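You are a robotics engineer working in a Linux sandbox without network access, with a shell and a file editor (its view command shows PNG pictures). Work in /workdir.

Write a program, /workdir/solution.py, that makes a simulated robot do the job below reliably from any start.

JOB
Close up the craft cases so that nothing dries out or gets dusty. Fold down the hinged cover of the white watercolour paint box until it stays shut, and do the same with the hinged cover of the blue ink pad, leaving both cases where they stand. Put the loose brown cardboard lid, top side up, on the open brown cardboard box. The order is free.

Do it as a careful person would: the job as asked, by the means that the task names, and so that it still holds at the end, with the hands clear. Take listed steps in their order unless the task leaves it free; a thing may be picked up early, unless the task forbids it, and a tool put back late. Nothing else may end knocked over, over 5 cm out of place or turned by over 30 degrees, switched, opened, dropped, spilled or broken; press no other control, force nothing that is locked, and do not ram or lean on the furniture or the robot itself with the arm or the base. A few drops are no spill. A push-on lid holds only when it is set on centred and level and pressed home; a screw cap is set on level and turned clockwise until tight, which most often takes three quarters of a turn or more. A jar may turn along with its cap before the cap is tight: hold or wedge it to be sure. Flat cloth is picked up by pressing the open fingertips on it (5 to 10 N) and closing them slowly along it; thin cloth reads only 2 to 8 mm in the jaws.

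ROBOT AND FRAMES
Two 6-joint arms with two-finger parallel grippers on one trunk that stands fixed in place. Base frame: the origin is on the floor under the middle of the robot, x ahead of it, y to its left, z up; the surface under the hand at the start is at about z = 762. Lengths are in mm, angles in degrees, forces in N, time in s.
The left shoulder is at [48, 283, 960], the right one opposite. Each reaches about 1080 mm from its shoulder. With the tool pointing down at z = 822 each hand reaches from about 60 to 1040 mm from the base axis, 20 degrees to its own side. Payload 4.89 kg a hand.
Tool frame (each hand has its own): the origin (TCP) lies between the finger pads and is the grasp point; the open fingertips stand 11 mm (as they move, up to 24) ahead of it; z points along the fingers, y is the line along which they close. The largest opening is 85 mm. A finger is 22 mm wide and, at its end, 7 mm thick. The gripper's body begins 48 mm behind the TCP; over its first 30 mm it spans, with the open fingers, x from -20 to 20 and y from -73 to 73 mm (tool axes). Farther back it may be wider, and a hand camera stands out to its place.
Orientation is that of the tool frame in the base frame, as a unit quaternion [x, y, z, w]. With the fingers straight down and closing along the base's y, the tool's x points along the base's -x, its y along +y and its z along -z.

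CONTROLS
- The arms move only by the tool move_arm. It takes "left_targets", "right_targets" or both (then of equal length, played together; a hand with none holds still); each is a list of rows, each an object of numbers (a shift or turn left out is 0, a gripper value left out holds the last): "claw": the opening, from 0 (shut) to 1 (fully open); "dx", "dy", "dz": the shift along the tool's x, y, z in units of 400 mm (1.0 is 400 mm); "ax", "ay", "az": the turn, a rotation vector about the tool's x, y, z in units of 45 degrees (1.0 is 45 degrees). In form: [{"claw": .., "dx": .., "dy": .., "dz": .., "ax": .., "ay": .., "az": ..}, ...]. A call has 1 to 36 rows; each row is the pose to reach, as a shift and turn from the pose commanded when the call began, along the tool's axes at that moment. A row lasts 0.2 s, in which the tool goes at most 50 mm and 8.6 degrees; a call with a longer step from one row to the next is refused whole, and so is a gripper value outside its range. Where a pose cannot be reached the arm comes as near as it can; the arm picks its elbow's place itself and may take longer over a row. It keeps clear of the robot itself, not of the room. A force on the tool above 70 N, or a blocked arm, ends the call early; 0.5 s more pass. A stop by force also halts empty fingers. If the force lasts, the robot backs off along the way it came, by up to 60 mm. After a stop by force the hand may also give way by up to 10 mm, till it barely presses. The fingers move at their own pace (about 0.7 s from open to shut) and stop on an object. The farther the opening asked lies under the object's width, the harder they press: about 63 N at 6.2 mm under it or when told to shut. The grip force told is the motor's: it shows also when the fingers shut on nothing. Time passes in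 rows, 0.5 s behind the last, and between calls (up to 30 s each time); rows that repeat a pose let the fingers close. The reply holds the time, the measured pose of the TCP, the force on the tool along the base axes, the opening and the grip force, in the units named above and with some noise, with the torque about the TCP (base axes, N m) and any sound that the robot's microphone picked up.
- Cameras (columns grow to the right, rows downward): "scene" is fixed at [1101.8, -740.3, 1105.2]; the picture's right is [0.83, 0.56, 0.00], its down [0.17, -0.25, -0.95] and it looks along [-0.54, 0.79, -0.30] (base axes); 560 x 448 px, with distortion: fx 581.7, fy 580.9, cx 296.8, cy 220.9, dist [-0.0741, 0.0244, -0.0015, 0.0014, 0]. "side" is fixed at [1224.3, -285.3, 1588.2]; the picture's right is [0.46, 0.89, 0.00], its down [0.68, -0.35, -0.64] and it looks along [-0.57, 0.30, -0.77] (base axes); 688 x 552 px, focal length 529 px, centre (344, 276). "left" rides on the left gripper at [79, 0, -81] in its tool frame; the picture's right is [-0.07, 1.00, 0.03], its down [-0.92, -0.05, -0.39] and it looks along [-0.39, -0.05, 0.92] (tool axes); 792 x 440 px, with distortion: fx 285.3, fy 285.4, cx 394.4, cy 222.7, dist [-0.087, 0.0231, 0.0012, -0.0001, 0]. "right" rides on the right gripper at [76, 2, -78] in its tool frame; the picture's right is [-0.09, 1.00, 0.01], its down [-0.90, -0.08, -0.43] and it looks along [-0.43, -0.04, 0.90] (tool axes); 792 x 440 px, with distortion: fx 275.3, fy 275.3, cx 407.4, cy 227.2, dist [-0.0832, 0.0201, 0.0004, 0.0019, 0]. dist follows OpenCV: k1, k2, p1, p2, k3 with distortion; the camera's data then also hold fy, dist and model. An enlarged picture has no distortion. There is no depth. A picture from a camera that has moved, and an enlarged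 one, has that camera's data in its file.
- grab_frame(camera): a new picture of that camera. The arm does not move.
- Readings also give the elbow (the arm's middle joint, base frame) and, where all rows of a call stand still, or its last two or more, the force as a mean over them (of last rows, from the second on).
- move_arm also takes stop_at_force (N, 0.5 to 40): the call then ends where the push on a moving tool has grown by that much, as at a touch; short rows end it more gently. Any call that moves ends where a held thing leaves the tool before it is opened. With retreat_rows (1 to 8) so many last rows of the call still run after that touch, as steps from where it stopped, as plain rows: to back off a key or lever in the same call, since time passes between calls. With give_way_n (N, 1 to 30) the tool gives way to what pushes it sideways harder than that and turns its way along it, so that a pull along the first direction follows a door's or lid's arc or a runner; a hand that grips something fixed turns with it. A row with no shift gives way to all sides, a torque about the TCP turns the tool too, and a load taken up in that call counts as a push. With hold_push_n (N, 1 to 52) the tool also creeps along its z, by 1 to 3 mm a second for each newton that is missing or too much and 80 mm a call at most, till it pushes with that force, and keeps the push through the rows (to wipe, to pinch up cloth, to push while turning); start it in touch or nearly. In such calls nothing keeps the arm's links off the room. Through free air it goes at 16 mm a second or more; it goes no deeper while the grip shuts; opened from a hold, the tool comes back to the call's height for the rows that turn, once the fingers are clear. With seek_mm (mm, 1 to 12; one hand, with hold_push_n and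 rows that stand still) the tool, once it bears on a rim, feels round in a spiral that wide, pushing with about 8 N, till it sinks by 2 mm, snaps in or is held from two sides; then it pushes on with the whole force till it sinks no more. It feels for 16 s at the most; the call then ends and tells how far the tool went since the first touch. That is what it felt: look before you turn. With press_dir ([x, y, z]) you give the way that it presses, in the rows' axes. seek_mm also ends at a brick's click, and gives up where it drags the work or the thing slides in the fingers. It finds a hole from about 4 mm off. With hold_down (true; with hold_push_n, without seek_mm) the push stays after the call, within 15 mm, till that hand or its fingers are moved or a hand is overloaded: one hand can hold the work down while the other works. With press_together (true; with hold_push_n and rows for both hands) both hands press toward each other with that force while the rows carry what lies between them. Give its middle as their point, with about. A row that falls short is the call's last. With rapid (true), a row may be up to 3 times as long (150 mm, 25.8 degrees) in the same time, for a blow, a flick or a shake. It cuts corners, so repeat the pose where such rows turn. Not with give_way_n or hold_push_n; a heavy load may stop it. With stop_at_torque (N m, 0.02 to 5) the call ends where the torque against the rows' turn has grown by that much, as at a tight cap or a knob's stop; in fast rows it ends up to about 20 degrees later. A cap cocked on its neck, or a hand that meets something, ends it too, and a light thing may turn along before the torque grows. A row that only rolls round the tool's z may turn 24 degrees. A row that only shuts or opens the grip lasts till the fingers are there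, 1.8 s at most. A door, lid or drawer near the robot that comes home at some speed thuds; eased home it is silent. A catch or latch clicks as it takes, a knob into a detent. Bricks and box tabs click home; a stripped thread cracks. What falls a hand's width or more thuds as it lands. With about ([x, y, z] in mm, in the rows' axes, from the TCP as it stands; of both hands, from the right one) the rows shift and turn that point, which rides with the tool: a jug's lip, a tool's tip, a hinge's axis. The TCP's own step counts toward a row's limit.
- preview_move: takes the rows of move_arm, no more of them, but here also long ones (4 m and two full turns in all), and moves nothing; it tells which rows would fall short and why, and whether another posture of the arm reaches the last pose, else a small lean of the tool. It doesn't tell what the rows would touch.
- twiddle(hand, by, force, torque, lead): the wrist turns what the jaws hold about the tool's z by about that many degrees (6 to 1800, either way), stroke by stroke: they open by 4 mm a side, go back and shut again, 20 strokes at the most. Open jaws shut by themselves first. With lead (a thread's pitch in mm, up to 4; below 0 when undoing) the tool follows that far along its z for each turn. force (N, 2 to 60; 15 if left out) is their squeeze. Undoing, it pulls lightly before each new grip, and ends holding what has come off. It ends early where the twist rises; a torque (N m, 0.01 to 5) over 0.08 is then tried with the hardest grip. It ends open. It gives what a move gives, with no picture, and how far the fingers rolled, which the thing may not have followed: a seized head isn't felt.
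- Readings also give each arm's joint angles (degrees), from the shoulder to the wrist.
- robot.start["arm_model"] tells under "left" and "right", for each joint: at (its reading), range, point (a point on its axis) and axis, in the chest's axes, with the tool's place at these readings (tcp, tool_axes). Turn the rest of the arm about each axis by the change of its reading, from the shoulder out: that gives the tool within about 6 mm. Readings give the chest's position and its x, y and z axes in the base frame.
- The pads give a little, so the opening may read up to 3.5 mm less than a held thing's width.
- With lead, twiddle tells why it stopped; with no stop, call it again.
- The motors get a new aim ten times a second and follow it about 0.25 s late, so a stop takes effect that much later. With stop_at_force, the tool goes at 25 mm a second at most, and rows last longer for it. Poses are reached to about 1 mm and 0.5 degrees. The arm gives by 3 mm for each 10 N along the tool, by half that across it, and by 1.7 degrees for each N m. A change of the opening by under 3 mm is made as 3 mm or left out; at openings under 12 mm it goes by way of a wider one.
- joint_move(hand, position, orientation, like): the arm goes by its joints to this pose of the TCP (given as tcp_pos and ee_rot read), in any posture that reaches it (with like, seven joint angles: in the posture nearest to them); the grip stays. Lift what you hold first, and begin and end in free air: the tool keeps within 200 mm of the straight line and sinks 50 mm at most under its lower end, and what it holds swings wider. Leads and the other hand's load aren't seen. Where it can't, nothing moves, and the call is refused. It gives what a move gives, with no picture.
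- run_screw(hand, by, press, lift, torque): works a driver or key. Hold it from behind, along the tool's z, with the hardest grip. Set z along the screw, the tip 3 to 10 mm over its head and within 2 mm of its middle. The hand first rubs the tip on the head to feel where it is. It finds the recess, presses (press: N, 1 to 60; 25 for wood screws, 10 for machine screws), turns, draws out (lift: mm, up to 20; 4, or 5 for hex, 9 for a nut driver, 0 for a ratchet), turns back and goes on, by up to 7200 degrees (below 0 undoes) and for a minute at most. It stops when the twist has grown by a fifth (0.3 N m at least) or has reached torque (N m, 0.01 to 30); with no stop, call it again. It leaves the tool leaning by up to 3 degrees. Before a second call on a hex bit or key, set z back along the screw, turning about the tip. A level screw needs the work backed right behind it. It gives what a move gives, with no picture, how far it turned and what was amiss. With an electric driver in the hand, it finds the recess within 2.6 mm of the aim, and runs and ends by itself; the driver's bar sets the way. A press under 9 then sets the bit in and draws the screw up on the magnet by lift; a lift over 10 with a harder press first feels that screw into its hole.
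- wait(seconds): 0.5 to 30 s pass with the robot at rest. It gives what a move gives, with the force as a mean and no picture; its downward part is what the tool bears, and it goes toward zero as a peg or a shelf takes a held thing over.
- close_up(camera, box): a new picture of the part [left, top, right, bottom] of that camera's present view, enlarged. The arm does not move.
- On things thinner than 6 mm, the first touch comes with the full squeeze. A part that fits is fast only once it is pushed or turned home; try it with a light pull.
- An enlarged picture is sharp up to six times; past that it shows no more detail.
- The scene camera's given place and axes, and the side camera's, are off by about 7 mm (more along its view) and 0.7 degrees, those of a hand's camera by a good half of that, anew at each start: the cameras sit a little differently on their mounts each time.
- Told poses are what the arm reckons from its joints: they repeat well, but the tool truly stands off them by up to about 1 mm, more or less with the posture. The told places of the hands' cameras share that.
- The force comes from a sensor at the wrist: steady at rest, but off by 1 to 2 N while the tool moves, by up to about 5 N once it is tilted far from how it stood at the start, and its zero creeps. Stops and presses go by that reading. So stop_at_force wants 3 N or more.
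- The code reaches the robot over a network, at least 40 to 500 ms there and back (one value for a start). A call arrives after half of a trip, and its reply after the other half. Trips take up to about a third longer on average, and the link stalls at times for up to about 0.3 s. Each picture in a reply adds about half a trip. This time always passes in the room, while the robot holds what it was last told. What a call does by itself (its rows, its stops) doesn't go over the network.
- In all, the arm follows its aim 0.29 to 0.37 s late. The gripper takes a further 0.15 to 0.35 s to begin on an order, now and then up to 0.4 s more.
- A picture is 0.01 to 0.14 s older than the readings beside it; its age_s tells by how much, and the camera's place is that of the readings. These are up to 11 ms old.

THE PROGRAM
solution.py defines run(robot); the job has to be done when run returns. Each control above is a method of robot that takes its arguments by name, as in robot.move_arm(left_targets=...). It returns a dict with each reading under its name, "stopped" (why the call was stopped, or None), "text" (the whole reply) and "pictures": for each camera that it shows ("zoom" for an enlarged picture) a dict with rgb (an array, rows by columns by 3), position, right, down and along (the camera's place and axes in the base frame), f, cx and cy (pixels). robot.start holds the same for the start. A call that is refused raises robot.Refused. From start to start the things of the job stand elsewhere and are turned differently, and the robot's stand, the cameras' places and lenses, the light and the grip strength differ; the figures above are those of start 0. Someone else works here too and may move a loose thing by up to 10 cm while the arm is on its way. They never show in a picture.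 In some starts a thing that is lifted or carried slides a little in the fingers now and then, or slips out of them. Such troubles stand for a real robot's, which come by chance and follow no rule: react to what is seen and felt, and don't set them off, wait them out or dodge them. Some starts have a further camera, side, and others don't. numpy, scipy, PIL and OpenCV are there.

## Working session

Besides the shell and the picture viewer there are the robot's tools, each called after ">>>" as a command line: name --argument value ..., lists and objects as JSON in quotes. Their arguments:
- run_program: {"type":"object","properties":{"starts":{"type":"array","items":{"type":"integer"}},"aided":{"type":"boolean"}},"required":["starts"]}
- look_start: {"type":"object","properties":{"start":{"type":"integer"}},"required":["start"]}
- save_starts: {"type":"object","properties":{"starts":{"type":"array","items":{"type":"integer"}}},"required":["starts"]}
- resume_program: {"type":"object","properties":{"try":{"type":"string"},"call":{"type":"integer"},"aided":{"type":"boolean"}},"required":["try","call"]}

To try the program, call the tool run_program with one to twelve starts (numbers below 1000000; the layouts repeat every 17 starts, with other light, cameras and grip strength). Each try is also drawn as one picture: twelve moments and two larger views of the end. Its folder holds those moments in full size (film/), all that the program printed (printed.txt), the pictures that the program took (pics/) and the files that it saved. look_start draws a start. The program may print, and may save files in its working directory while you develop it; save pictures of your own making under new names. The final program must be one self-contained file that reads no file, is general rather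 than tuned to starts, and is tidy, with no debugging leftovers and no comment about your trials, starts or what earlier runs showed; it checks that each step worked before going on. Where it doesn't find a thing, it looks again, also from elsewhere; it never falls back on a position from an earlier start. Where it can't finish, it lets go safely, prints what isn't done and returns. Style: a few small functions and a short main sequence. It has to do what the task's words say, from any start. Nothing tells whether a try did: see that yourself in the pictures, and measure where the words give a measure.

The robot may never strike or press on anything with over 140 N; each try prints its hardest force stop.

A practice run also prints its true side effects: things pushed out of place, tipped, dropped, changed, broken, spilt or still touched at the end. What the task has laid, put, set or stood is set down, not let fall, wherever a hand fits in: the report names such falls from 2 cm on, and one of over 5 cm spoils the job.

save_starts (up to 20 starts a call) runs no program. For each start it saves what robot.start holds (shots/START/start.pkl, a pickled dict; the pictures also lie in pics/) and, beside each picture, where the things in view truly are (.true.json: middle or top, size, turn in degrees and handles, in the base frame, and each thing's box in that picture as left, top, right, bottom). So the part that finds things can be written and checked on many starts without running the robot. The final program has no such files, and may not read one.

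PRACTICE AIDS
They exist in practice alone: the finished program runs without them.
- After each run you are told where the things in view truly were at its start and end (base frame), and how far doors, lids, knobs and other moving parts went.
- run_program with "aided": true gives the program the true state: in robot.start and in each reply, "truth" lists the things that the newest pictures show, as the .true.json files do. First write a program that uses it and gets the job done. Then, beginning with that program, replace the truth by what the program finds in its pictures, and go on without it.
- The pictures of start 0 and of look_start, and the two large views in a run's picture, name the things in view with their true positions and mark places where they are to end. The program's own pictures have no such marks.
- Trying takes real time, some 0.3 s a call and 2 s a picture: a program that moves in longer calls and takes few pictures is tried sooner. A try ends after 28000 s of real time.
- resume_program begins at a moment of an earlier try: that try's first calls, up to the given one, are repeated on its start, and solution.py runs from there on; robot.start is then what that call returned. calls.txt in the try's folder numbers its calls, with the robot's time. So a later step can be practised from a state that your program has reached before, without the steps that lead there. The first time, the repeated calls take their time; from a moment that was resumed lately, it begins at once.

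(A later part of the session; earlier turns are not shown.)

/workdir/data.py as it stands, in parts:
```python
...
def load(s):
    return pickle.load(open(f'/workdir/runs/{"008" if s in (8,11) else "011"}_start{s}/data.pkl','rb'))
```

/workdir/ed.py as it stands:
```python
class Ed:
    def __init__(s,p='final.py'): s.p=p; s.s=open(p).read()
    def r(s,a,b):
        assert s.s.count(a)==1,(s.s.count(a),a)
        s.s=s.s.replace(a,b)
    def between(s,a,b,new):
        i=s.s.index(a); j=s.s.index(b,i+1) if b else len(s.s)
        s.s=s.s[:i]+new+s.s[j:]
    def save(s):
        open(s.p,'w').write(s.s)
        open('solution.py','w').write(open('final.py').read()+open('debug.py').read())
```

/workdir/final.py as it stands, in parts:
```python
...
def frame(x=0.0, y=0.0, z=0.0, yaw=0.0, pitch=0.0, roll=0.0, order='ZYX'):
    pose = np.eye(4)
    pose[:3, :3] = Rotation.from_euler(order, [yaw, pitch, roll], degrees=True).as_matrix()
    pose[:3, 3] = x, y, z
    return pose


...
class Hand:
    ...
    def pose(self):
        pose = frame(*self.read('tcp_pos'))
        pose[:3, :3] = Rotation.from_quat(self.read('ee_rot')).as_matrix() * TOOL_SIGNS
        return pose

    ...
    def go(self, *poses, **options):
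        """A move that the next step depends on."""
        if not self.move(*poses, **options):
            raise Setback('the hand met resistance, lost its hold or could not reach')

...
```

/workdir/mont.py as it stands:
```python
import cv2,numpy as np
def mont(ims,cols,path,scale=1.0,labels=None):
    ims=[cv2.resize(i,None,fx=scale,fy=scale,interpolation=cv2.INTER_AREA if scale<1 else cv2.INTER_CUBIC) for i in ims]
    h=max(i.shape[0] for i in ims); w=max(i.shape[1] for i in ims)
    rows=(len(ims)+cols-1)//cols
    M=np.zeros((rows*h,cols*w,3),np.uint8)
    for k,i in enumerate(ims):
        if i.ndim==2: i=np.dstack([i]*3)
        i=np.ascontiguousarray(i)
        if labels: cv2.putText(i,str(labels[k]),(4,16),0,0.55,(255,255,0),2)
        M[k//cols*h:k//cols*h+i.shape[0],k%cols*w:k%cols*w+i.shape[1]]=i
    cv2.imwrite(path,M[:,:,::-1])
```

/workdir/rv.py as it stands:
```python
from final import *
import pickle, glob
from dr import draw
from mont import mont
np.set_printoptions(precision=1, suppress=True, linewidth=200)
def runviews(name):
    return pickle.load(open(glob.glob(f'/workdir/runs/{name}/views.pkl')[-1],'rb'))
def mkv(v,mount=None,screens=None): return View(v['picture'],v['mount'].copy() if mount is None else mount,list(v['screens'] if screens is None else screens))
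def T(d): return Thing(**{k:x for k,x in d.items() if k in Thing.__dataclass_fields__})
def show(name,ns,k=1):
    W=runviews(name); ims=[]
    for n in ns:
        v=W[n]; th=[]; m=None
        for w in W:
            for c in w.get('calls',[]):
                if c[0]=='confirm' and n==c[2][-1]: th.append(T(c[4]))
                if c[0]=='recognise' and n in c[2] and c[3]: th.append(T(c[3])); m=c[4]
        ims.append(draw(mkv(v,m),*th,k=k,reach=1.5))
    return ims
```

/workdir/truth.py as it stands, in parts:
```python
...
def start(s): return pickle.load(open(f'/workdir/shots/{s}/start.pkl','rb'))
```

```bash
cd /workdir && ls runs | tail -50; grep -n "CONF.*box\|REC" runs/034_start1714/log.txt; grep -n "CONF.*box\|REC" runs/034_start1711/log.txt; cat t23.py; cat dry.py; cat dr.py
```

```text
015_start5
016_start5
017_start5
018_start5
019_start5
020_start0
021_start0
022_start1
022_start2
022_start3
022_start4
022_start5
022_start6
022_start7
022_start8
024_start1
024_start2
024_start4
024_start8
025_start10
025_start11
025_start12
025_start13
025_start14
025_start15
025_start16
025_start9
028_start0
028_start10
028_start3
028_start5
028_start6
028_start7
029_start0
029_start13
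029_start15
029_start16
029_start2
029_start9
030_start0
030_start16
030_start9
031_start9
032_start16
032_start9
033_start13
033_start14
033_start9
034_start1711
034_start1714
14:REC ink pad [5, 6, 7] ('ink pad (747.1,-198.0,757.4) yaw -85.9 pr 0.0,0.0 sc 0.997 cov 101.7', [0.77, 0.8, 0.74]) [ 0.1  0.3  0.3 -0.1 -0.   0.1] 3.2
30:REC ink pad [9, 10, 11] ('ink pad (750.7,-197.2,752.8) yaw -85.7 pr 0.0,0.0 sc 1.013 cov 4.1', [0.85, 0.91, 0.85]) [ 0.  -0.1 -1.   0.   0.   0. ] 3.2
42:REC ink pad [13, 14, 15] ('ink pad (751.6,-196.8,753.3) yaw -85.8 pr 0.0,0.0 sc 1.011 cov -0.3', [0.83, 0.92, 0.87]) [ 0.2  0.  -1.5  0.   0.   0. ] 2.9
51:REC paint box [16, 17, 18] ('int box (728.1,50.8,756.5) yaw -85.8 pr 0.0,0.0 sc 0.952 cov 100.8', [0.65, 0.57, 0.67]) [-0.1 -0.   5.1  0.1 -0.   0.2] 3.2
53:CONF 19 int box (728.4,51.4,756.5) yaw -86.0 pr 0.0,0.0 sc 0.952 cov 100.2 ([0.57], [172]) d [-0.6  0.4  0.  -0.2  0.   0. ]
67:REC paint box [20, 21, 22] ('int box (729.4,50.5,753.8) yaw -86.3 pr 0.0,0.0 sc 0.954 cov 4.4', [0.86, 0.88, 0.86]) [-0.4 -0.6  3.2 -0.   0.  -0. ] 3.2
69:CONF 23 int box (728.0,50.7,753.8) yaw -86.3 pr 0.0,0.0 sc 0.954 cov 4.4 ([0.82], [27]) d [-0.3 -1.4  0.  -0.   0.   0. ]
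79:REC paint box [24, 25, 26] ('int box (730.4,49.6,753.3) yaw -86.3 pr 0.0,0.0 sc 0.953 cov 0.3', [0.85, 0.89, 0.84]) [-0.4 -0.7  2.4 -0.   0.1 -0.1] 3.2
86:REC cardboard lid [27, 28, 29] ('ard lid (641.0,602.9,754.7) yaw 63.0 pr -0.6,0.2 sc 0.994 cov 0.0', [0.82, 0.73, 0.82]) [ 0.  -0.6  4.5  0.  -0.   0. ] 3.3
91:REC cardboard box [30, 31, 32] ('ard box (552.3,238.1,755.1) yaw 14.0 pr 0.0,0.0 sc 0.994 cov 0.0', [0.61, 0.5, 0.71]) [ 0.  -0.6  4.5  0.  -0.   0. ] 1.7
117:CONF 36 ard box (552.3,238.1,753.2) yaw 14.0 pr 0.0,0.0 sc 1.000 cov 0.0 ([0.62], [13]) d [-0.  -0.  -1.8 -0.1  0.   0. ]
128:REC cardboard lid [37, 38, 39] ('ard lid (641.0,603.3,754.4) yaw 62.5 pr 0.0,-0.1 sc 0.994 cov 0.0', [0.82, 0.74, 0.81]) [-0.2 -0.6  3.5 -0.   0.   0. ] 3.3
133:REC cardboard box [40, 41, 42] ('ard box (553.7,238.5,753.1) yaw 13.9 pr 0.0,0.0 sc 0.994 cov 0.0', [0.61, 0.63, 0.66]) [-0.2 -0.6  3.5 -0.   0.   0. ] 1.7
161:CONF 46 ard box (554.1,238.4,752.9) yaw 13.8 pr 0.0,0.0 sc 0.996 cov 0.0 ([0.73], [12]) d [ 0.4 -0.2 -0.2 -0.1  0.   0. ]
172:REC cardboard lid [47, 48, 49] ('ard lid (641.3,602.1,754.2) yaw 62.1 pr -0.2,-0.0 sc 0.994 cov 0.0', [0.83, 0.73, 0.81]) [-0.3 -0.6  3.7  0.   0.   0. ] 3.3
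177:REC cardboard box [50, 51, 52] ('ard box (553.7,238.5,752.6) yaw 13.7 pr 0.0,0.0 sc 0.994 cov 0.0', [0.62, 0.63, 0.69]) [-0.3 -0.6  3.7  0.   0.   0. ] 1.7
203:CONF 56 ard box (553.7,239.4,750.6) yaw 13.9 pr 0.0,0.0 sc 0.999 cov 0.0 ([0.66], [16]) d [ 0.2  0.9 -2.   0.1  0.   0. ]
215:REC cardboard lid [57, 58, 59] ('ard lid (556.1,238.0,782.0) yaw 14.1 pr -0.7,-0.0 sc 0.995 cov 0.0', [0.84, 0.75, 0.77]) [-0.3 -0.6  4.3  0.  -0.   0.1] 3.3
14:REC ink pad [5, 6, 7] ('ink pad (845.9,-246.5,765.9) yaw -84.2 pr 0.0,0.0 sc 0.999 cov 101.8', [0.77, 0.79, 0.8]) [ 0.2  2.1 -0.9 -0.  -0.2 -0.1] 3.3
30:REC ink pad [9, 10, 11] ('ink pad (848.9,-245.8,763.5) yaw -84.6 pr 0.0,0.0 sc 1.009 cov 4.2', [0.85, 0.91, 0.89]) [ 0.1  1.2 -1.9  0.  -0.1 -0.2] 3.2
42:REC ink pad [13, 14, 15] ('ink pad (849.0,-245.4,762.4) yaw -84.6 pr 0.0,0.0 sc 1.010 cov -0.1', [0.83, 0.91, 0.9]) [ 0.1  1.7 -2.8 -0.  -0.  -0.2] 3.1
51:REC paint box [16, 17, 18] ('int box (819.8,2.1,766.3) yaw -83.9 pr 0.0,0.0 sc 1.020 cov 101.3', [0.72, 0.67, 0.74]) [ 1.2 -0.9  3.8  0.1  0.2  0.1] 3.3
53:CONF 19 int box (819.9,1.9,766.3) yaw -84.0 pr 0.0,0.0 sc 1.020 cov 100.9 ([0.66], [149]) d [ 0.2  0.1  0.  -0.1  0.   0. ]
67:REC paint box [20, 21, 22] ('int box (821.7,1.7,762.9) yaw -83.9 pr 0.0,0.0 sc 1.019 cov 3.3', [0.87, 0.91, 0.85]) [ 1.6 -0.4  0.6 -0.   0.1 -0. ] 3.1
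69:CONF 23 int box (820.7,2.2,762.9) yaw -83.9 pr 0.0,0.0 sc 1.019 cov 3.3 ([0.91], [27]) d [-0.6 -1.   0.  -0.1  0.   0. ]
80:REC paint box [24, 25, 26] ('int box (821.4,2.0,763.6) yaw -83.8 pr 0.0,0.0 sc 1.025 cov -0.4', [0.9, 0.9, 0.88]) [ 1.4 -1.   2.3  0.   0.2  0. ] 3.1
87:REC cardboard lid [27, 28, 29] ('ard lid (689.8,427.6,764.8) yaw -77.4 pr -0.1,0.3 sc 0.997 cov 0.0', [0.86, 0.8, 0.85]) [ 1.4 -0.9  2.7  0.   0.1  0.1] 3.3
92:REC cardboard box [30, 31, 32] ('ard box (677.2,197.5,766.4) yaw 56.8 pr 0.0,0.0 sc 0.997 cov 0.0', [0.79, 0.57, 0.78]) [ 1.4 -0.9  2.7  0.   0.1  0.1] 1.8
118:CONF 36 ard box (677.2,197.1,764.8) yaw -123.0 pr 0.0,0.0 sc 0.997 cov 0.0 ([0.76], [32]) d [ 0.3  0.2 -1.6  0.2  0.   0. ]
130:REC cardboard lid [37, 38, 39] ('ard lid (675.1,196.7,791.7) yaw -123.0 pr 0.1,0.2 sc 0.999 cov 0.0', [0.83, 0.8, 0.85]) [ 1.8 -0.6  1.9  0.   0.1  0. ] 3.2
from rv import *
import sys,time
ds=sorted(glob.glob('runs/02[89]_*'))[int(sys.argv[1])::2]
f=lambda t: t and np.array([t.x,t.y,t.z,t.yaw,t.pitch,t.roll,100*t.scale,t.cover])
for d in ds:
    W=runviews(d.split('/')[1]); cov=[]
    for w in W:
        for c in w.get('calls',[]):
            if c[0]=='recognise':
                m=W[c[2][0]]['mount'].copy(); vs=[mkv(W[n],m) for n in c[2]]; place=T(c[1])
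                new=recognise(place,vs); old=c[3] and T(c[3])
                if place.hinged: cov.append(new and round(float(new.cover),1))
                if (new is None)!=(old is None) or new and np.abs(f(new)-f(old)).max()>1.2: print(d[5:],place.name,c[2][0],f(old),f(new),flush=True)
    if cov: print(d[5:],cov)
import final as F, pickle, sys, inspect, collections
from final import *
S=pickle.load(open('shots/0/start.pkl','rb'))
J=[0,1,3,4,5,6]
def rod(a,t):
    K=np.array([[0,-a[2],a[1]],[a[2],0,-a[0]],[-a[1],a[0],0]]); return np.eye(3)+np.sin(t)*K+(1-np.cos(t))*K@K
class Arm:
    def __init__(s,side):
        m=S['arm_model'][side]; s.at=np.array(m['at'])[J]; s.rg=np.array(m['range'])[J]; s.p=np.array(m['point'])[J]+S['chest position']; s.a=np.array(m['axis'])[J]; s.a/=norm(s.a,axis=1,keepdims=True)
        s.T0=np.eye(4); s.T0[:3,3]=np.add(m['tcp'],S['chest position']); s.T0[:3,:3]=Rotation.from_matrix(np.array(m['tool_axes']).T).as_matrix(); s.q=s.at.copy(); s.T=s.T0.copy(); s.o=85
    def fk(s,q):
        R=np.eye(3); t=np.zeros(3); P=[];A=[]
        for p,a,d in zip(s.p,s.a,np.radians(q-s.at)):
            P.append(R@p+t);A.append(R@a); r=rod(a,d); t=t+R@(p-r@p); R=R@r
        T=np.eye(4);T[:3,:3]=R;T[:3,3]=t
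        return T@s.T0,np.array(P),np.array(A)
    def ik(s,G):
        q=s.q.copy()
        for i in range(25):
            T,P,A=s.fk(q); e=np.r_[G[:3,3]-T[:3,3],300*cv2.Rodrigues(G[:3,:3]@T[:3,:3].T)[0][:,0]]
            if norm(e)<0.3: break
            Jm=np.c_[np.cross(A,T[:3,3]-P),300*A].T
            q=np.clip(q+np.degrees(np.linalg.solve(Jm.T@Jm+20*np.eye(6),Jm.T@e)).clip(-15,15),s.rg[:,0]+3,s.rg[:,1]-3)
        s.q=q; s.P=P; s.T=G; return norm(e)
class Robot:
    class Refused(Exception): pass
    def __init__(s): s.start=S; s.arms={k:Arm(k) for k in('left','right')}; s.bad=collections.Counter(); s.lo=np.full(6,1e9); s.hi=-s.lo; s.sep=1e9; s.low=1e9; s.rows=0
    def move_arm(s,left_targets=None,right_targets=None,**o):
        side='left' if left_targets else 'right'; a=s.arms[side]; T0=a.T.copy()
        for r in left_targets or right_targets:
            D=np.eye(4); D[:3,3]=[400*r[k] for k in('dx','dy','dz')]; D[:3,:3]=Rotation.from_rotvec([45*r[k] for k in('ax','ay','az')],degrees=True).as_matrix()
            G=T0@D; d=inv(a.T)@G; s.rows+=1
            assert norm(d[:3,3])<50 and np.degrees(norm(cv2.Rodrigues(d[:3,:3])[0]))<8.6
            e=a.ik(G); a.o=85*r.get('claw',a.o/85)
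            if e>2: s.bad[('/'.join(f.function for f in inspect.stack(0)[2:5] if f.function not in('go','ease')),side,tuple(np.flatnonzero((a.q<a.rg[:,0]+4)|(a.q>a.rg[:,1]-4)).tolist()))]+=1
            s.lo=np.minimum(s.lo,a.q); s.hi=np.maximum(s.hi,a.q); s.low=min(s.low,a.P[2:,2].min())
            b=s.arms['right' if side=='left' else 'left']
            if hasattr(b,'P'): s.sep=min(s.sep,norm(a.P[2:,None]-b.P[None,2:],axis=2).min())
        return {'stopped':None,'heard':'click',side+'_tcp_pos':a.T[:3,3],side+'_ee_rot':Rotation.from_matrix(a.T[:3,:3]).as_quat(),side+'_contact_force':[0,0,0],side+'_opening':a.o,side+'_finger_force':float(a.o<77.4)}
W={}
F.Hand.look=lambda s: type('V',(),{'screens':[]})()
F.sightings=lambda t,*a: [W[t.name]]
F.recognise=lambda t,*a: W[t.name]
F.confirm=lambda t,*a,**k: t
F.find_in_hand=lambda t,*a: t
def after(n,f):
    g=getattr(F,n)
    def h(*a):
        r=g(*a); f(*a); return r
    setattr(F,n,h)
def cov(c): return lambda h,t: W.__setitem__(t.name,replace(t,cover=c))
after('bend_cover',cov(60)); after('lay_cover',cov(4)); after('latch_cover',cov(0))
after('seat_lid',lambda h,l,b,*a: W.__setitem__(l.name,l.put(b.top@frame(z=-12))))
def layout(rng):
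    U=rng.uniform; z=U(752,771); yaw=U(-99,-81); x,y=U(660,880),U(-420,-160); d=frame(yaw=yaw)[:2,0]*-250
    W.update({'ink pad':replace(INK_PAD,x=x,y=y,z=z,yaw=yaw,cover=101.8),'paint box':replace(PAINT_BOX,x=x+d[0],y=y+d[1],z=z,yaw=yaw,cover=101.5)})
    while 1:
        l=replace(LID,x=U(520,900),y=U(80,680),z=z,yaw=U(-90,90)); b=replace(BOX,x=U(530,850),y=l.y+U(-420,120),z=z,yaw=U(-90,90))
        if gap(l,b)>115 and b.y>-150: break
    W.update({l.name:l,b.name:b})
if __name__=='__main__':
    lo=np.full(6,1e9); hi=-lo; sep=low=1e9
    for seed in range(int(sys.argv[1]),int(sys.argv[2])):
        layout(np.random.default_rng(seed)); desc=[(round(t.x),round(t.y),round(t.yaw)) for t in W.values()]
        r=Robot(); F.run(r); lo=np.minimum(lo,r.lo); hi=np.maximum(hi,r.hi); sep=min(sep,r.sep); low=min(low,r.low)
        if r.bad or r.sep<260: print(seed,desc,dict(r.bad),round(r.sep),flush=True)
    print(lo.round(),hi.round(),sep,low)
import cv2, numpy as np
def draw(view, *things, k=1, reach=3):
    im = cv2.resize(view.picture['rgb'], None, fx=k, fy=k, interpolation=cv2.INTER_CUBIC)
    for thing in things:
        idx,px,n,st=view.edges(thing,reach)
        P=thing.outline()[0]
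        for p in view.project(P[idx]): cv2.circle(im, tuple(np.round((p + .5) * k - .5).astype(int)), 1, (0, 255, 0), -1)
        for p,s in zip(px,st):
            if s>.3: cv2.circle(im, tuple(np.round((p + .5) * k - .5).astype(int)), 1, (255, 0, 0), -1)
    return im
```

```bash
cd /workdir && grep -h "CONF.*ard box" runs/0[23]*/log.txt | cut -c1-150; cat > t30.py <<'E'
from rv import *
ims=[]
for name in ['034_start1714','034_start1711','025_start10','025_start12','025_start13','025_start14']:
    W=runviews(name)
    n=[i for i,w in enumerate(W) for c in w.get('calls',[]) if c[0]=='confirm' and c[1]['hollow']][0]
    ims+=show(name,[n])
mont(ims,2,'v/a.png',1)
E
OMP_NUM_THREADS=1 python t30.py
```

```text
CONF 35 ard box (818.7,57.1,763.4) yaw -8.2 pr 0.0,0.0 sc 0.999 cov 0.0 ([0.87], [34]) d [ 0.6  0.8 -0.6 -0.   0.   0. ]
CONF 42 ard box (818.4,54.7,762.6) yaw -7.8 pr 0.0,0.0 sc 1.009 cov 0.0 ([0.92], [32]) d [ 0.6 -1.6 -1.4  0.4  0.   0. ]
CONF 35 ard box (647.2,-19.9,770.1) yaw 2.7 pr 0.0,0.0 sc 1.000 cov 0.0 ([0.92], [32]) d [0.6 0.3 3.5 0.  0.  0. ]
CONF 42 ard box (641.7,-22.1,766.2) yaw 5.0 pr 0.0,0.0 sc 1.007 cov 0.0 ([0.49], [37]) d [-5.1 -1.6 -0.5  2.3  0.   0. ]
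CONF 42 ard box (633.6,219.0,757.7) yaw 56.9 pr 0.0,0.0 sc 0.998 cov 0.0 ([0.81], [32]) d [ 0.2 -0.  -1.8 -0.1  0.   0. ]
CONF 45 ard box (780.2,130.0,756.4) yaw 19.2 pr 0.0,0.0 sc 1.001 cov 0.0 ([0.89], [32]) d [ 0.   0.2  0.9 -0.   0.   0. ]
CONF 35 ard box (740.8,207.4,766.2) yaw -97.6 pr 0.0,0.0 sc 1.001 cov 0.0 ([0.86], [33]) d [-0.3  0.2 -0.2  0.1  0.   0. ]
CONF 35 ard box (609.8,83.9,766.2) yaw -107.9 pr 0.0,0.0 sc 1.000 cov 0.0 ([0.54], [32]) d [ 0.7  1.2 -0.4  2.5  0.   0. ]
CONF 35 ard box (638.7,81.0,755.0) yaw -93.0 pr 0.0,0.0 sc 1.007 cov 0.0 ([0.76], [32]) d [ 1.3 -0.8 -2.8 -0.   0.   0. ]
CONF 61 ard box (750.2,430.8,760.2) yaw 2.0 pr 0.0,0.0 sc 1.002 cov 0.0 ([0.78], [32]) d [-0.1  0.2  3.6  0.1  0.   0. ]
CONF 43 ard box (716.6,383.5,767.0) yaw 55.5 pr 0.0,0.0 sc 0.998 cov 0.0 ([0.83], [32]) d [ 2.7 -0.3 -3.   0.1  0.   0. ]
CONF 35 ard box (647.5,-19.6,770.7) yaw 2.7 pr 0.0,0.0 sc 0.999 cov 0.0 ([0.9], [32]) d [0.8 0.1 1.8 0.1 0.  0. ]
CONF 35 ard box (781.8,130.6,756.2) yaw 19.2 pr 0.0,0.0 sc 1.002 cov 0.0 ([0.89], [32]) d [ 1.8 -0.1 -0.1 -0.1  0.   0. ]
CONF 35 ard box (749.3,431.3,758.7) yaw 1.6 pr 0.0,0.0 sc 1.001 cov 0.0 ([0.88], [32]) d [-0.5  1.5  3.9 -0.2  0.   0. ]
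CONF 35 ard box (735.4,178.0,765.9) yaw -103.8 pr 0.0,0.0 sc 1.001 cov 0.0 ([0.89], [32]) d [-0.1  0.4 -0.6  0.2  0.   0. ]
CONF 43 ard box (677.0,196.8,763.0) yaw -123.4 pr 0.0,0.0 sc 0.999 cov 0.0 ([0.84], [32]) d [ 0.3  0.1 -1.4  0.   0.   0. ]
CONF 43 ard box (612.2,-77.6,755.0) yaw 27.1 pr 0.0,0.0 sc 1.002 cov 0.0 ([0.87], [33]) d [-0.1  1.  -1.6 -0.1  0.   0. ]
CONF 35 ard box (749.3,304.8,754.2) yaw 51.5 pr 0.0,0.0 sc 0.999 cov 0.0 ([0.89], [32]) d [-0.5  1.2  0.4 -0.1  0.   0. ]
CONF 50 ard box (553.0,238.2,755.1) yaw 13.8 pr 0.0,0.0 sc 1.001 cov 0.0 ([0.91], [32]) d [ 1.4 -0.5 -0.5  0.1  0.   0. ]
CONF 35 ard box (664.0,73.4,771.1) yaw -62.1 pr 0.0,0.0 sc 1.003 cov 0.0 ([0.89], [32]) d [-0.1 -0.3  2.   0.1  0.   0. ]
CONF 35 ard box (717.0,81.1,764.4) yaw -42.6 pr 0.0,0.0 sc 1.000 cov 0.0 ([0.83], [32]) d [ 1.5  1.4 -2.1  0.8  0.   0. ]
CONF 35 ard box (804.3,107.1,758.8) yaw -15.6 pr 0.0,0.0 sc 1.003 cov 0.0 ([0.93], [20]) d [ 0.5  0.6 -0.3 -0.   0.   0. ]
CONF 45 ard box (804.6,105.8,759.4) yaw -15.7 pr 0.0,0.0 sc 1.001 cov 0.0 ([0.93], [17]) d [ 0.6  0.7 -0.1 -0.1  0.   0. ]
CONF 20 ard box (818.5,57.0,763.0) yaw -8.2 pr 0.0,0.0 sc 1.000 cov 0.0 ([0.93], [32]) d [-0.   0.7  2.  -0.1  0.   0. ]
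CONF 20 ard box (735.4,177.6,765.3) yaw -104.0 pr 0.0,0.0 sc 1.000 cov 0.0 ([0.85], [33]) d [ 0.1  0.2 -1.5  0.   0.   0. ]
CONF 20 ard box (633.2,219.3,755.4) yaw 57.2 pr 0.0,0.0 sc 0.996 cov 0.0 ([0.79], [32]) d [ 0.5  1.  -5.2  0.2  0.   0. ]
CONF 20 ard box (741.4,208.1,764.7) yaw 82.4 pr 0.0,0.0 sc 1.000 cov 0.0 ([0.89], [32]) d [ 1.  -0.7 -2.5  0.1  0.   0. ]
CONF 20 ard box (608.9,85.4,765.0) yaw -110.4 pr 0.0,0.0 sc 1.002 cov 0.0 ([0.75], [32]) d [ 0.4 -2.2  1.9 -0.   0.   0. ]
CONF 20 ard box (639.7,81.5,754.5) yaw -93.0 pr 0.0,0.0 sc 0.999 cov 0.0 ([0.77], [32]) d [ 0.2 -0.2  0.6  0.1  0.   0. ]
CONF 29 ard box (817.7,57.2,764.4) yaw -8.2 pr 0.0,0.0 sc 1.000 cov 0.0 ([0.93], [32]) d [-0.7  0.2  2.5 -0.2  0.   0. ]
CONF 20 ard box (749.3,305.1,753.6) yaw 51.7 pr 0.0,0.0 sc 0.999 cov 0.0 ([0.89], [32]) d [-0.4  1.3  0.7  0.1  0.   0. ]
CONF 89 ard box (714.9,81.0,766.1) yaw -43.7 pr 0.0,0.0 sc 1.010 cov 0.0 ([0.0], [32]) d [ 0.1  0.  -0.  -0.   0.   0. ]
CONF 31 ard box (648.0,-19.8,769.6) yaw 2.8 pr 0.0,0.0 sc 0.996 cov 0.0 ([0.91], [32]) d [ 1.6 -0.1  0.6 -0.   0.   0. ]
CONF 44 ard box (803.5,105.2,759.1) yaw -14.9 pr 0.0,0.0 sc 1.016 cov 0.0 ([0.0], [16]) d [-0.  0.  0. -0.  0.  0.]
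CONF 54 ard box (804.7,107.3,758.8) yaw -14.8 pr 0.0,0.0 sc 1.014 cov 0.0 ([0.0], [13]) d [ 0.   0.1  0.  -0.   0.   0. ]
CONF 64 ard box (805.0,109.4,759.6) yaw -14.8 pr 0.0,0.0 sc 1.017 cov 0.0 ([0.0], [14]) d [-0.   0.1  0.  -0.   0.   0. ]
CONF 74 ard box (805.6,110.5,759.1) yaw -14.9 pr 0.0,0.0 sc 1.013 cov 0.0 ([0.0], [12]) d [-0. -0. -0.  0.  0.  0.]
CONF 84 ard box (806.1,111.7,758.4) yaw -14.7 pr 0.0,0.0 sc 1.015 cov 0.0 ([0.0], [14]) d [-0.   0.1 -0.  -0.   0.   0. ]
CONF 94 ard box (806.7,113.1,759.0) yaw -14.6 pr 0.0,0.0 sc 1.020 cov 0.0 ([0.0], [11]) d [ 0.  -0.1 -0.   0.   0.   0. ]
CONF 29 ard box (818.0,57.4,764.4) yaw -8.1 pr 0.0,0.0 sc 0.999 cov 0.0 ([0.93], [32]) d [-0.5  0.5  3.7 -0.1  0.   0. ]
CONF 29 ard box (716.9,81.1,766.6) yaw -42.5 pr 0.0,0.0 sc 1.000 cov 0.0 ([0.83], [33]) d [ 0.5  1.7 -1.5  1.   0.   0. ]
CONF 59 ard box (804.0,105.9,759.3) yaw -14.8 pr 0.0,0.0 sc 1.000 cov 0.0 ([0.93], [19]) d [0.6 0.5 0.2 0.  0.  0. ]
CONF 28 ard box (717.8,78.1,764.2) yaw -44.0 pr 0.0,0.0 sc 1.001 cov 0.0 ([0.85], [33]) d [ 1.8 -0.5 -0.9 -1.   0.   0. ]
CONF 20 ard box (805.1,106.5,759.5) yaw -15.7 pr 0.0,0.0 sc 1.001 cov 0.0 ([0.93], [18]) d [ 0.3  0.2  0.9 -0.1  0.   0. ]
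CONF 23 ard box (753.1,301.7,754.2) yaw 50.7 pr 0.0,0.0 sc 1.001 cov 0.0 ([0.88], [32]) d [-0.2  0.5  1.3 -0.2  0.   0. ]
CONF 23 ard box (554.2,233.8,755.2) yaw 13.4 pr 0.0,0.0 sc 1.001 cov 0.0 ([0.91], [32]) d [ 1.3  0.1 -0.3  0.   0.   0. ]
CONF 38 ard box (801.6,101.1,761.2) yaw -16.2 pr 0.0,0.0 sc 0.999 cov 0.0 ([0.93], [17]) d [-0.3  0.4  0.9 -0.1  0.   0. ]
CONF 36 ard box (677.2,197.1,764.8) yaw -123.0 pr 0.0,0.0 sc 0.997 cov 0.0 ([0.76], [32]) d [ 0.3  0.2 -1.6  0.2  0.   0. ]
CONF 36 ard box (552.3,238.1,753.2) yaw 14.0 pr 0.0,0.0 sc 1.000 cov 0.0 ([0.62], [13]) d [-0.  -0.  -1.8 -0.1  0.   0. ]
CONF 46 ard box (554.1,238.4,752.9) yaw 13.8 pr 0.0,0.0 sc 0.996 cov 0.0 ([0.73], [12]) d [ 0.4 -0.2 -0.2 -0.1  0.   0. ]
CONF 56 ard box (553.7,239.4,750.6) yaw 13.9 pr 0.0,0.0 sc 0.999 cov 0.0 ([0.66], [16]) d [ 0.2  0.9 -2.   0.1  0.   0. ]
```

View /workdir/v/a.png

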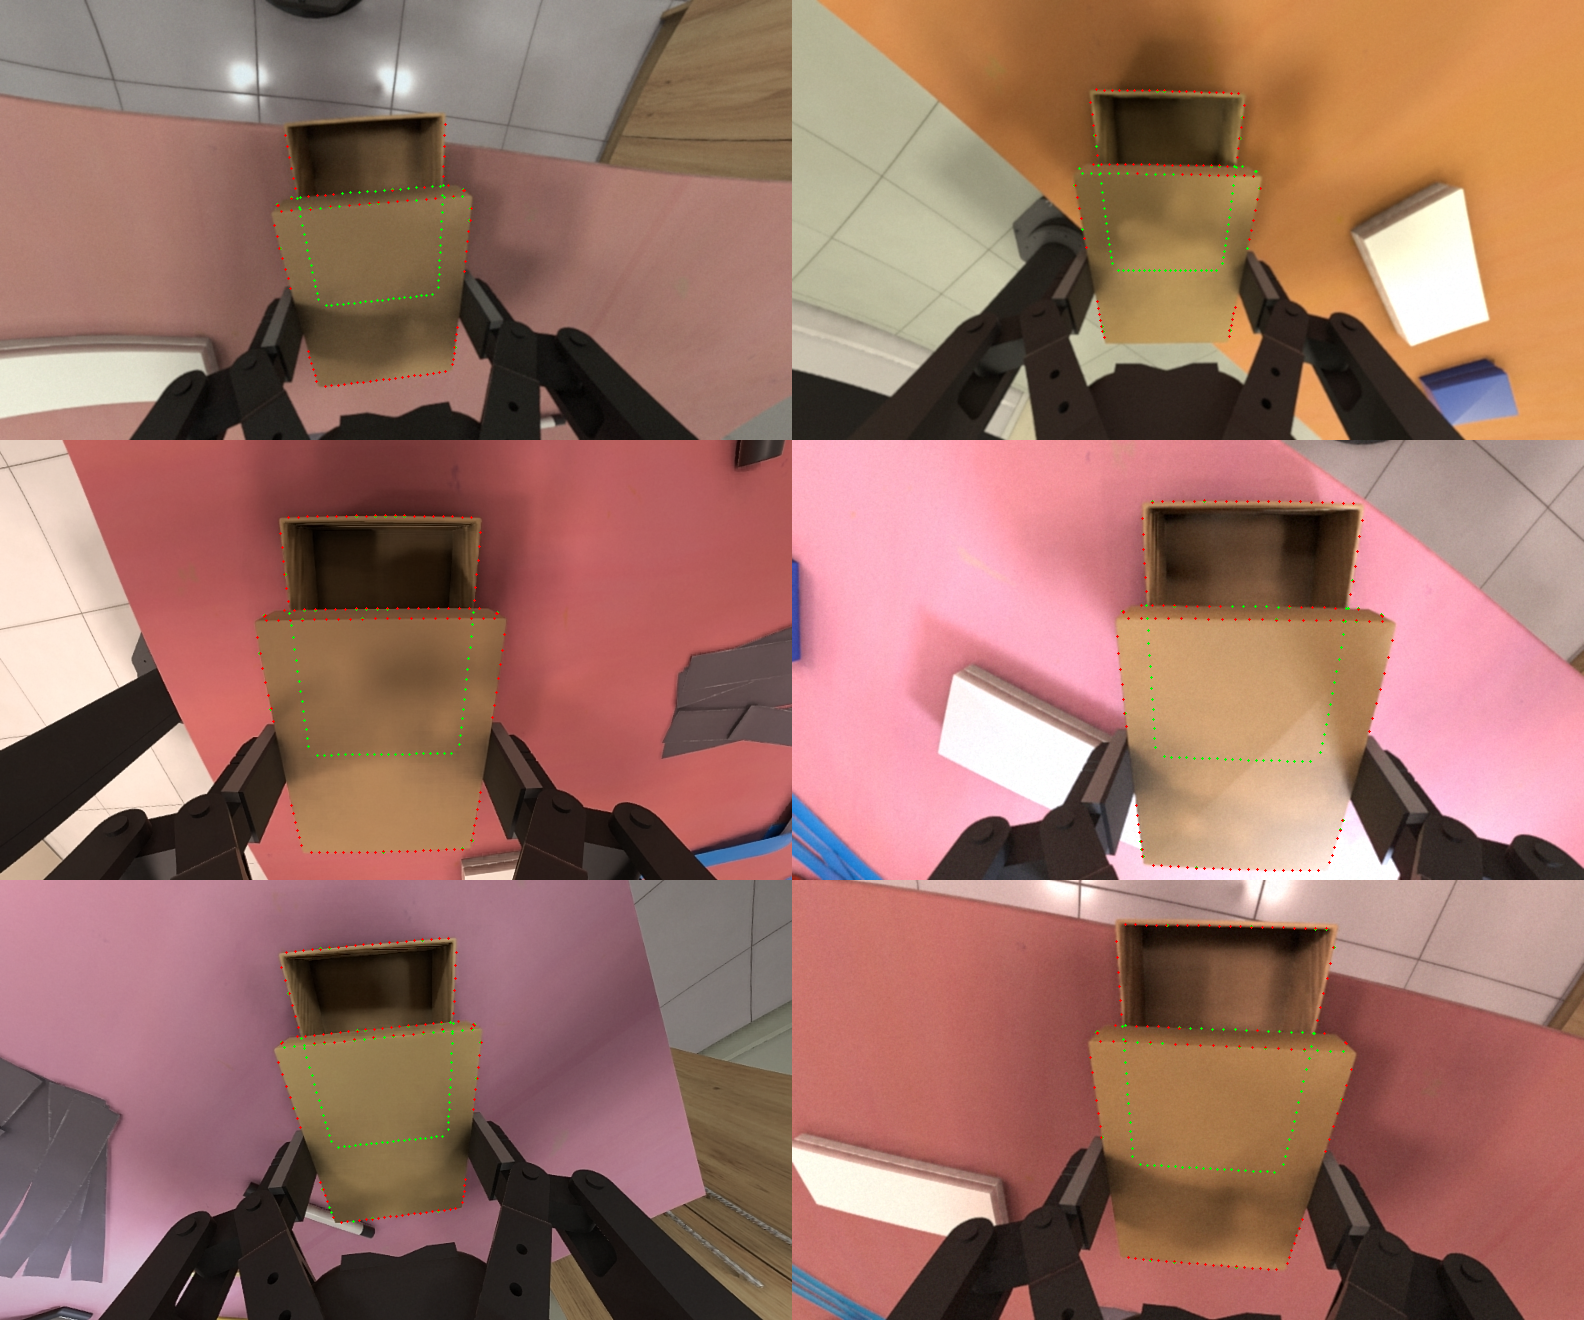

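```bash
cd /workdir && cat > t31.py <<'E'
from rv import *
E=[]
for f in glob.glob('shots/*/start.pkl'):
    S=pickle.load(open(f,'rb'))
    r=type('R',(),{'start':S})
    for s in('left','right'):
        h=Hand(r,s); p=S['pictures'][s]; E.append([*h.eye,p['f'],*(h.pose[:3,:3].T@p['along'])*100,*p['rgb'].shape[:2]])
E=np.array(E); print(len(E)); print(E.min(0),E.mean(0),E.max(0),sep='\n')
E
OMP_NUM_THREADS=1 python t31.py
```

```text
130
[-85.9  -6.3  75.7 224.8  35.6  -6.8 -93.4 440.  792. ]
[-80.    0.4  82.  270.1  43.   -0.2 -90.  440.  792. ]
[-73.8   6.6  86.2 353.8  50.5   6.7 -86.2 440.  792. ]
```

```bash
cd /workdir && python - <<'E'
from ed import Ed
e=Ed()
e.r("""        hand.go(box.top @ frame(x=35, z=7) @ inv(in_hand), step=25)
""","""        hand.go(box.top @ frame(x=-38 - hand.eye[0], z=7) @ inv(in_hand), step=25)  # the camera is over the box
""")
e.save()
E
OMP_NUM_THREADS=1 python dry.py 0 6
```

```text
[ -34.  -13.   22.   85.   73. -100.] [ 45.  72. 135. 210. 116.  73.] 382.4461398005381 913.4262948364363
```

>>> run_program --starts '[1714,3400]'

```text
start 1714: the program ran to its end; ended at 331 s after 137 calls; force stops 0; side effects: none; picture: runs/035_start1714/film.png
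truly, at the start (base frame, mm): gift box lid middle [640.0, 603.0, 763.0], turned -117.0 degrees; gift box middle [551.0, 238.0, 775.0], turned -166.0 degrees; ink pad lid middle [794.0, -195.0, 798.0], turned to 100.2 degrees (shut 0.0, open 180.0); paint box lid middle [770.0, 54.0, 793.0], turned to 100.2 degrees (shut 0.0, open 180.0); ink pad middle [748.0, -198.0, 762.0], turned -86.0 degrees; felt pen middle [814.0, 467.0, 761.0], turned -167.0 degrees; pen cap middle [827.0, 415.0, 761.0], turned -167.0 degrees; glue cap middle [970.0, -252.0, 829.0], turned -86.0 degrees; paper circle middle [911.0, -336.0, 755.0], its own corners [[891.0, -319.0, 755.0], [894.0, -357.0, 755.0], [932.0, -354.0, 755.0], [929.0, -316.0, 755.0]], 100% lying open; glue stick middle [970.0, -252.0, 798.0], turned -86.0 degrees; paper slip middle [910.0, -457.0, 755.0], its own corners [[866.0, -410.0, 755.0], [881.0, -514.0, 755.0], [955.0, -503.0, 755.0], [939.0, -400.0, 755.0]], 100% lying open; glue stick knob middle [970.0, -252.0, 761.0], turned to -0.0 degrees (shut 0.0, open 360.0); lamp head middle [923.0, 725.0, 1056.0], turned to 27.6 degrees (shut -20.0, open 70.0); peg's sprung half middle [931.0, 474.0, 767.0], turned to -0.0 degrees (shut 0.0, open 14.0); clothes peg middle [929.0, 480.0, 760.0], turned -75.0 degrees; paint box middle [729.0, 51.0, 760.0], turned -86.0 degrees
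truly, at the end (base frame, mm): gift box lid middle [556.0, 238.0, 791.0], turned -166.0 degrees; gift box middle [555.0, 237.0, 775.0], turned -166.0 degrees; ink pad lid middle [750.0, -198.0, 768.0], turned to -0.0 degrees (shut 0.0, open 180.0); paint box lid middle [730.0, 50.0, 768.0], turned to -0.0 degrees (shut 0.0, open 180.0); felt pen middle [814.0, 467.0, 761.0], turned -167.0 degrees
truly, parts that move: ink pad lid turns from 0 (shut) to 180 (open) degrees: 100.2 at the start, -0 to 101.1 on the way, -0 at the end; paint box lid turns from 0 (shut) to 180 (open) degrees: 100.2 at the start, -0 to 101.5 on the way, -0 at the end; glue stick knob turns from 0 (shut) to 360 (open) degrees: -0 at the start, -0 to -0 on the way, -0 at the end; lamp head turns from -20 (shut) to 70 (open) degrees: 27.6 at the start, 27.6 to 27.6 on the way, 27.6 at the end; peg's sprung half turns from 0 (shut) to 14 (open) degrees: -0 at the start, -0 to -0 on the way, -0 at the end; lamp switch turns from -12 (shut) to 12 (open) degrees: 12 at the start, 12 to 12 on the way, 12 at the end; peg's sprung half turns from 0 (shut) to 14 (open) degrees: -0 at the start, -0 to -0 on the way, -0 at the end; peg's sprung half turns from 0 (shut) to 14 (open) degrees: -0 at the start, -0 to -0 on the way, -0 at the end

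start 3400: the program ran to its end; ended at 612 s after 237 calls; force stops 0; side effects: none; picture: runs/035_start3400/film.png
truly, at the start (base frame, mm): gift box lid middle [810.0, 427.0, 770.0], turned -83.0 degrees; gift box middle [818.0, 57.0, 782.0], turned -8.0 degrees; ink pad lid middle [832.0, -368.0, 805.0], turned to 100.2 degrees (shut 0.0, open 180.0); paint box lid middle [850.0, -119.0, 803.0], turned to 100.5 degrees (shut 0.0, open 180.0); ink pad middle [786.0, -364.0, 769.0], turned -95.0 degrees; paper circle middle [926.0, -526.0, 763.0], its own corners [[908.0, -506.0, 763.0], [905.0, -544.0, 763.0], [943.0, -547.0, 763.0], [946.0, -509.0, 763.0]], 100% lying open; glue cap middle [997.0, -452.0, 836.0], turned -95.0 degrees; paint box middle [806.0, -115.0, 768.0], turned -95.0 degrees; glue stick middle [997.0, -452.0, 805.0], turned -95.0 degrees
truly, at the end (base frame, mm): gift box lid middle [854.0, 48.0, 801.0], turned -8.0 degrees; gift box middle [818.0, 53.0, 782.0], turned -7.0 degrees; ink pad lid middle [787.0, -364.0, 776.0], turned to -0.0 degrees (shut 0.0, open 180.0); paint box lid middle [809.0, -115.0, 776.0], turned to -0.0 degrees (shut 0.0, open 180.0); ink pad middle [788.0, -364.0, 769.0], turned -95.0 degrees
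truly, parts that move: ink pad lid turns from 0 (shut) to 180 (open) degrees: 100.2 at the start, -0 to 102.2 on the way, -0 at the end; paint box lid turns from 0 (shut) to 180 (open) degrees: 100.5 at the start, -0 to 102.7 on the way, -0 at the end; glue stick knob turns from 0 (shut) to 360 (open) degrees: -0 at the start, -0 to -0 on the way, -0 at the end; peg's sprung half turns from 0 (shut) to 14 (open) degrees: -0 at the start, -0 to -0 on the way, -0 at the end; lamp switch turns from -12 (shut) to 12 (open) degrees: 12 at the start, 12 to 12 on the way, 12 at the end; peg's sprung half turns from 0 (shut) to 14 (open) degrees: -0 at the start, -0 to -0 on the way, -0 at the end; peg's sprung half turns from 0 (shut) to 14 (open) degrees: -0 at the start, -0 to -0 on the way, -0 at the end
Looking again: the hand met resistance, lost its hold or could not reach.
Looking again: the hand met resistance, lost its hold or could not reach.
Looking again: the hand met resistance, lost its hold or could not reach.
Looking again: the hand met resistance, lost its hold or could not reach.
Looking again: the hand met resistance, lost its hold or could not reach.
Looking again: the hand met resistance, lost its hold or could not reach.
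Not done: the cardboard box is not closed (the lid does not sit on the box).
```

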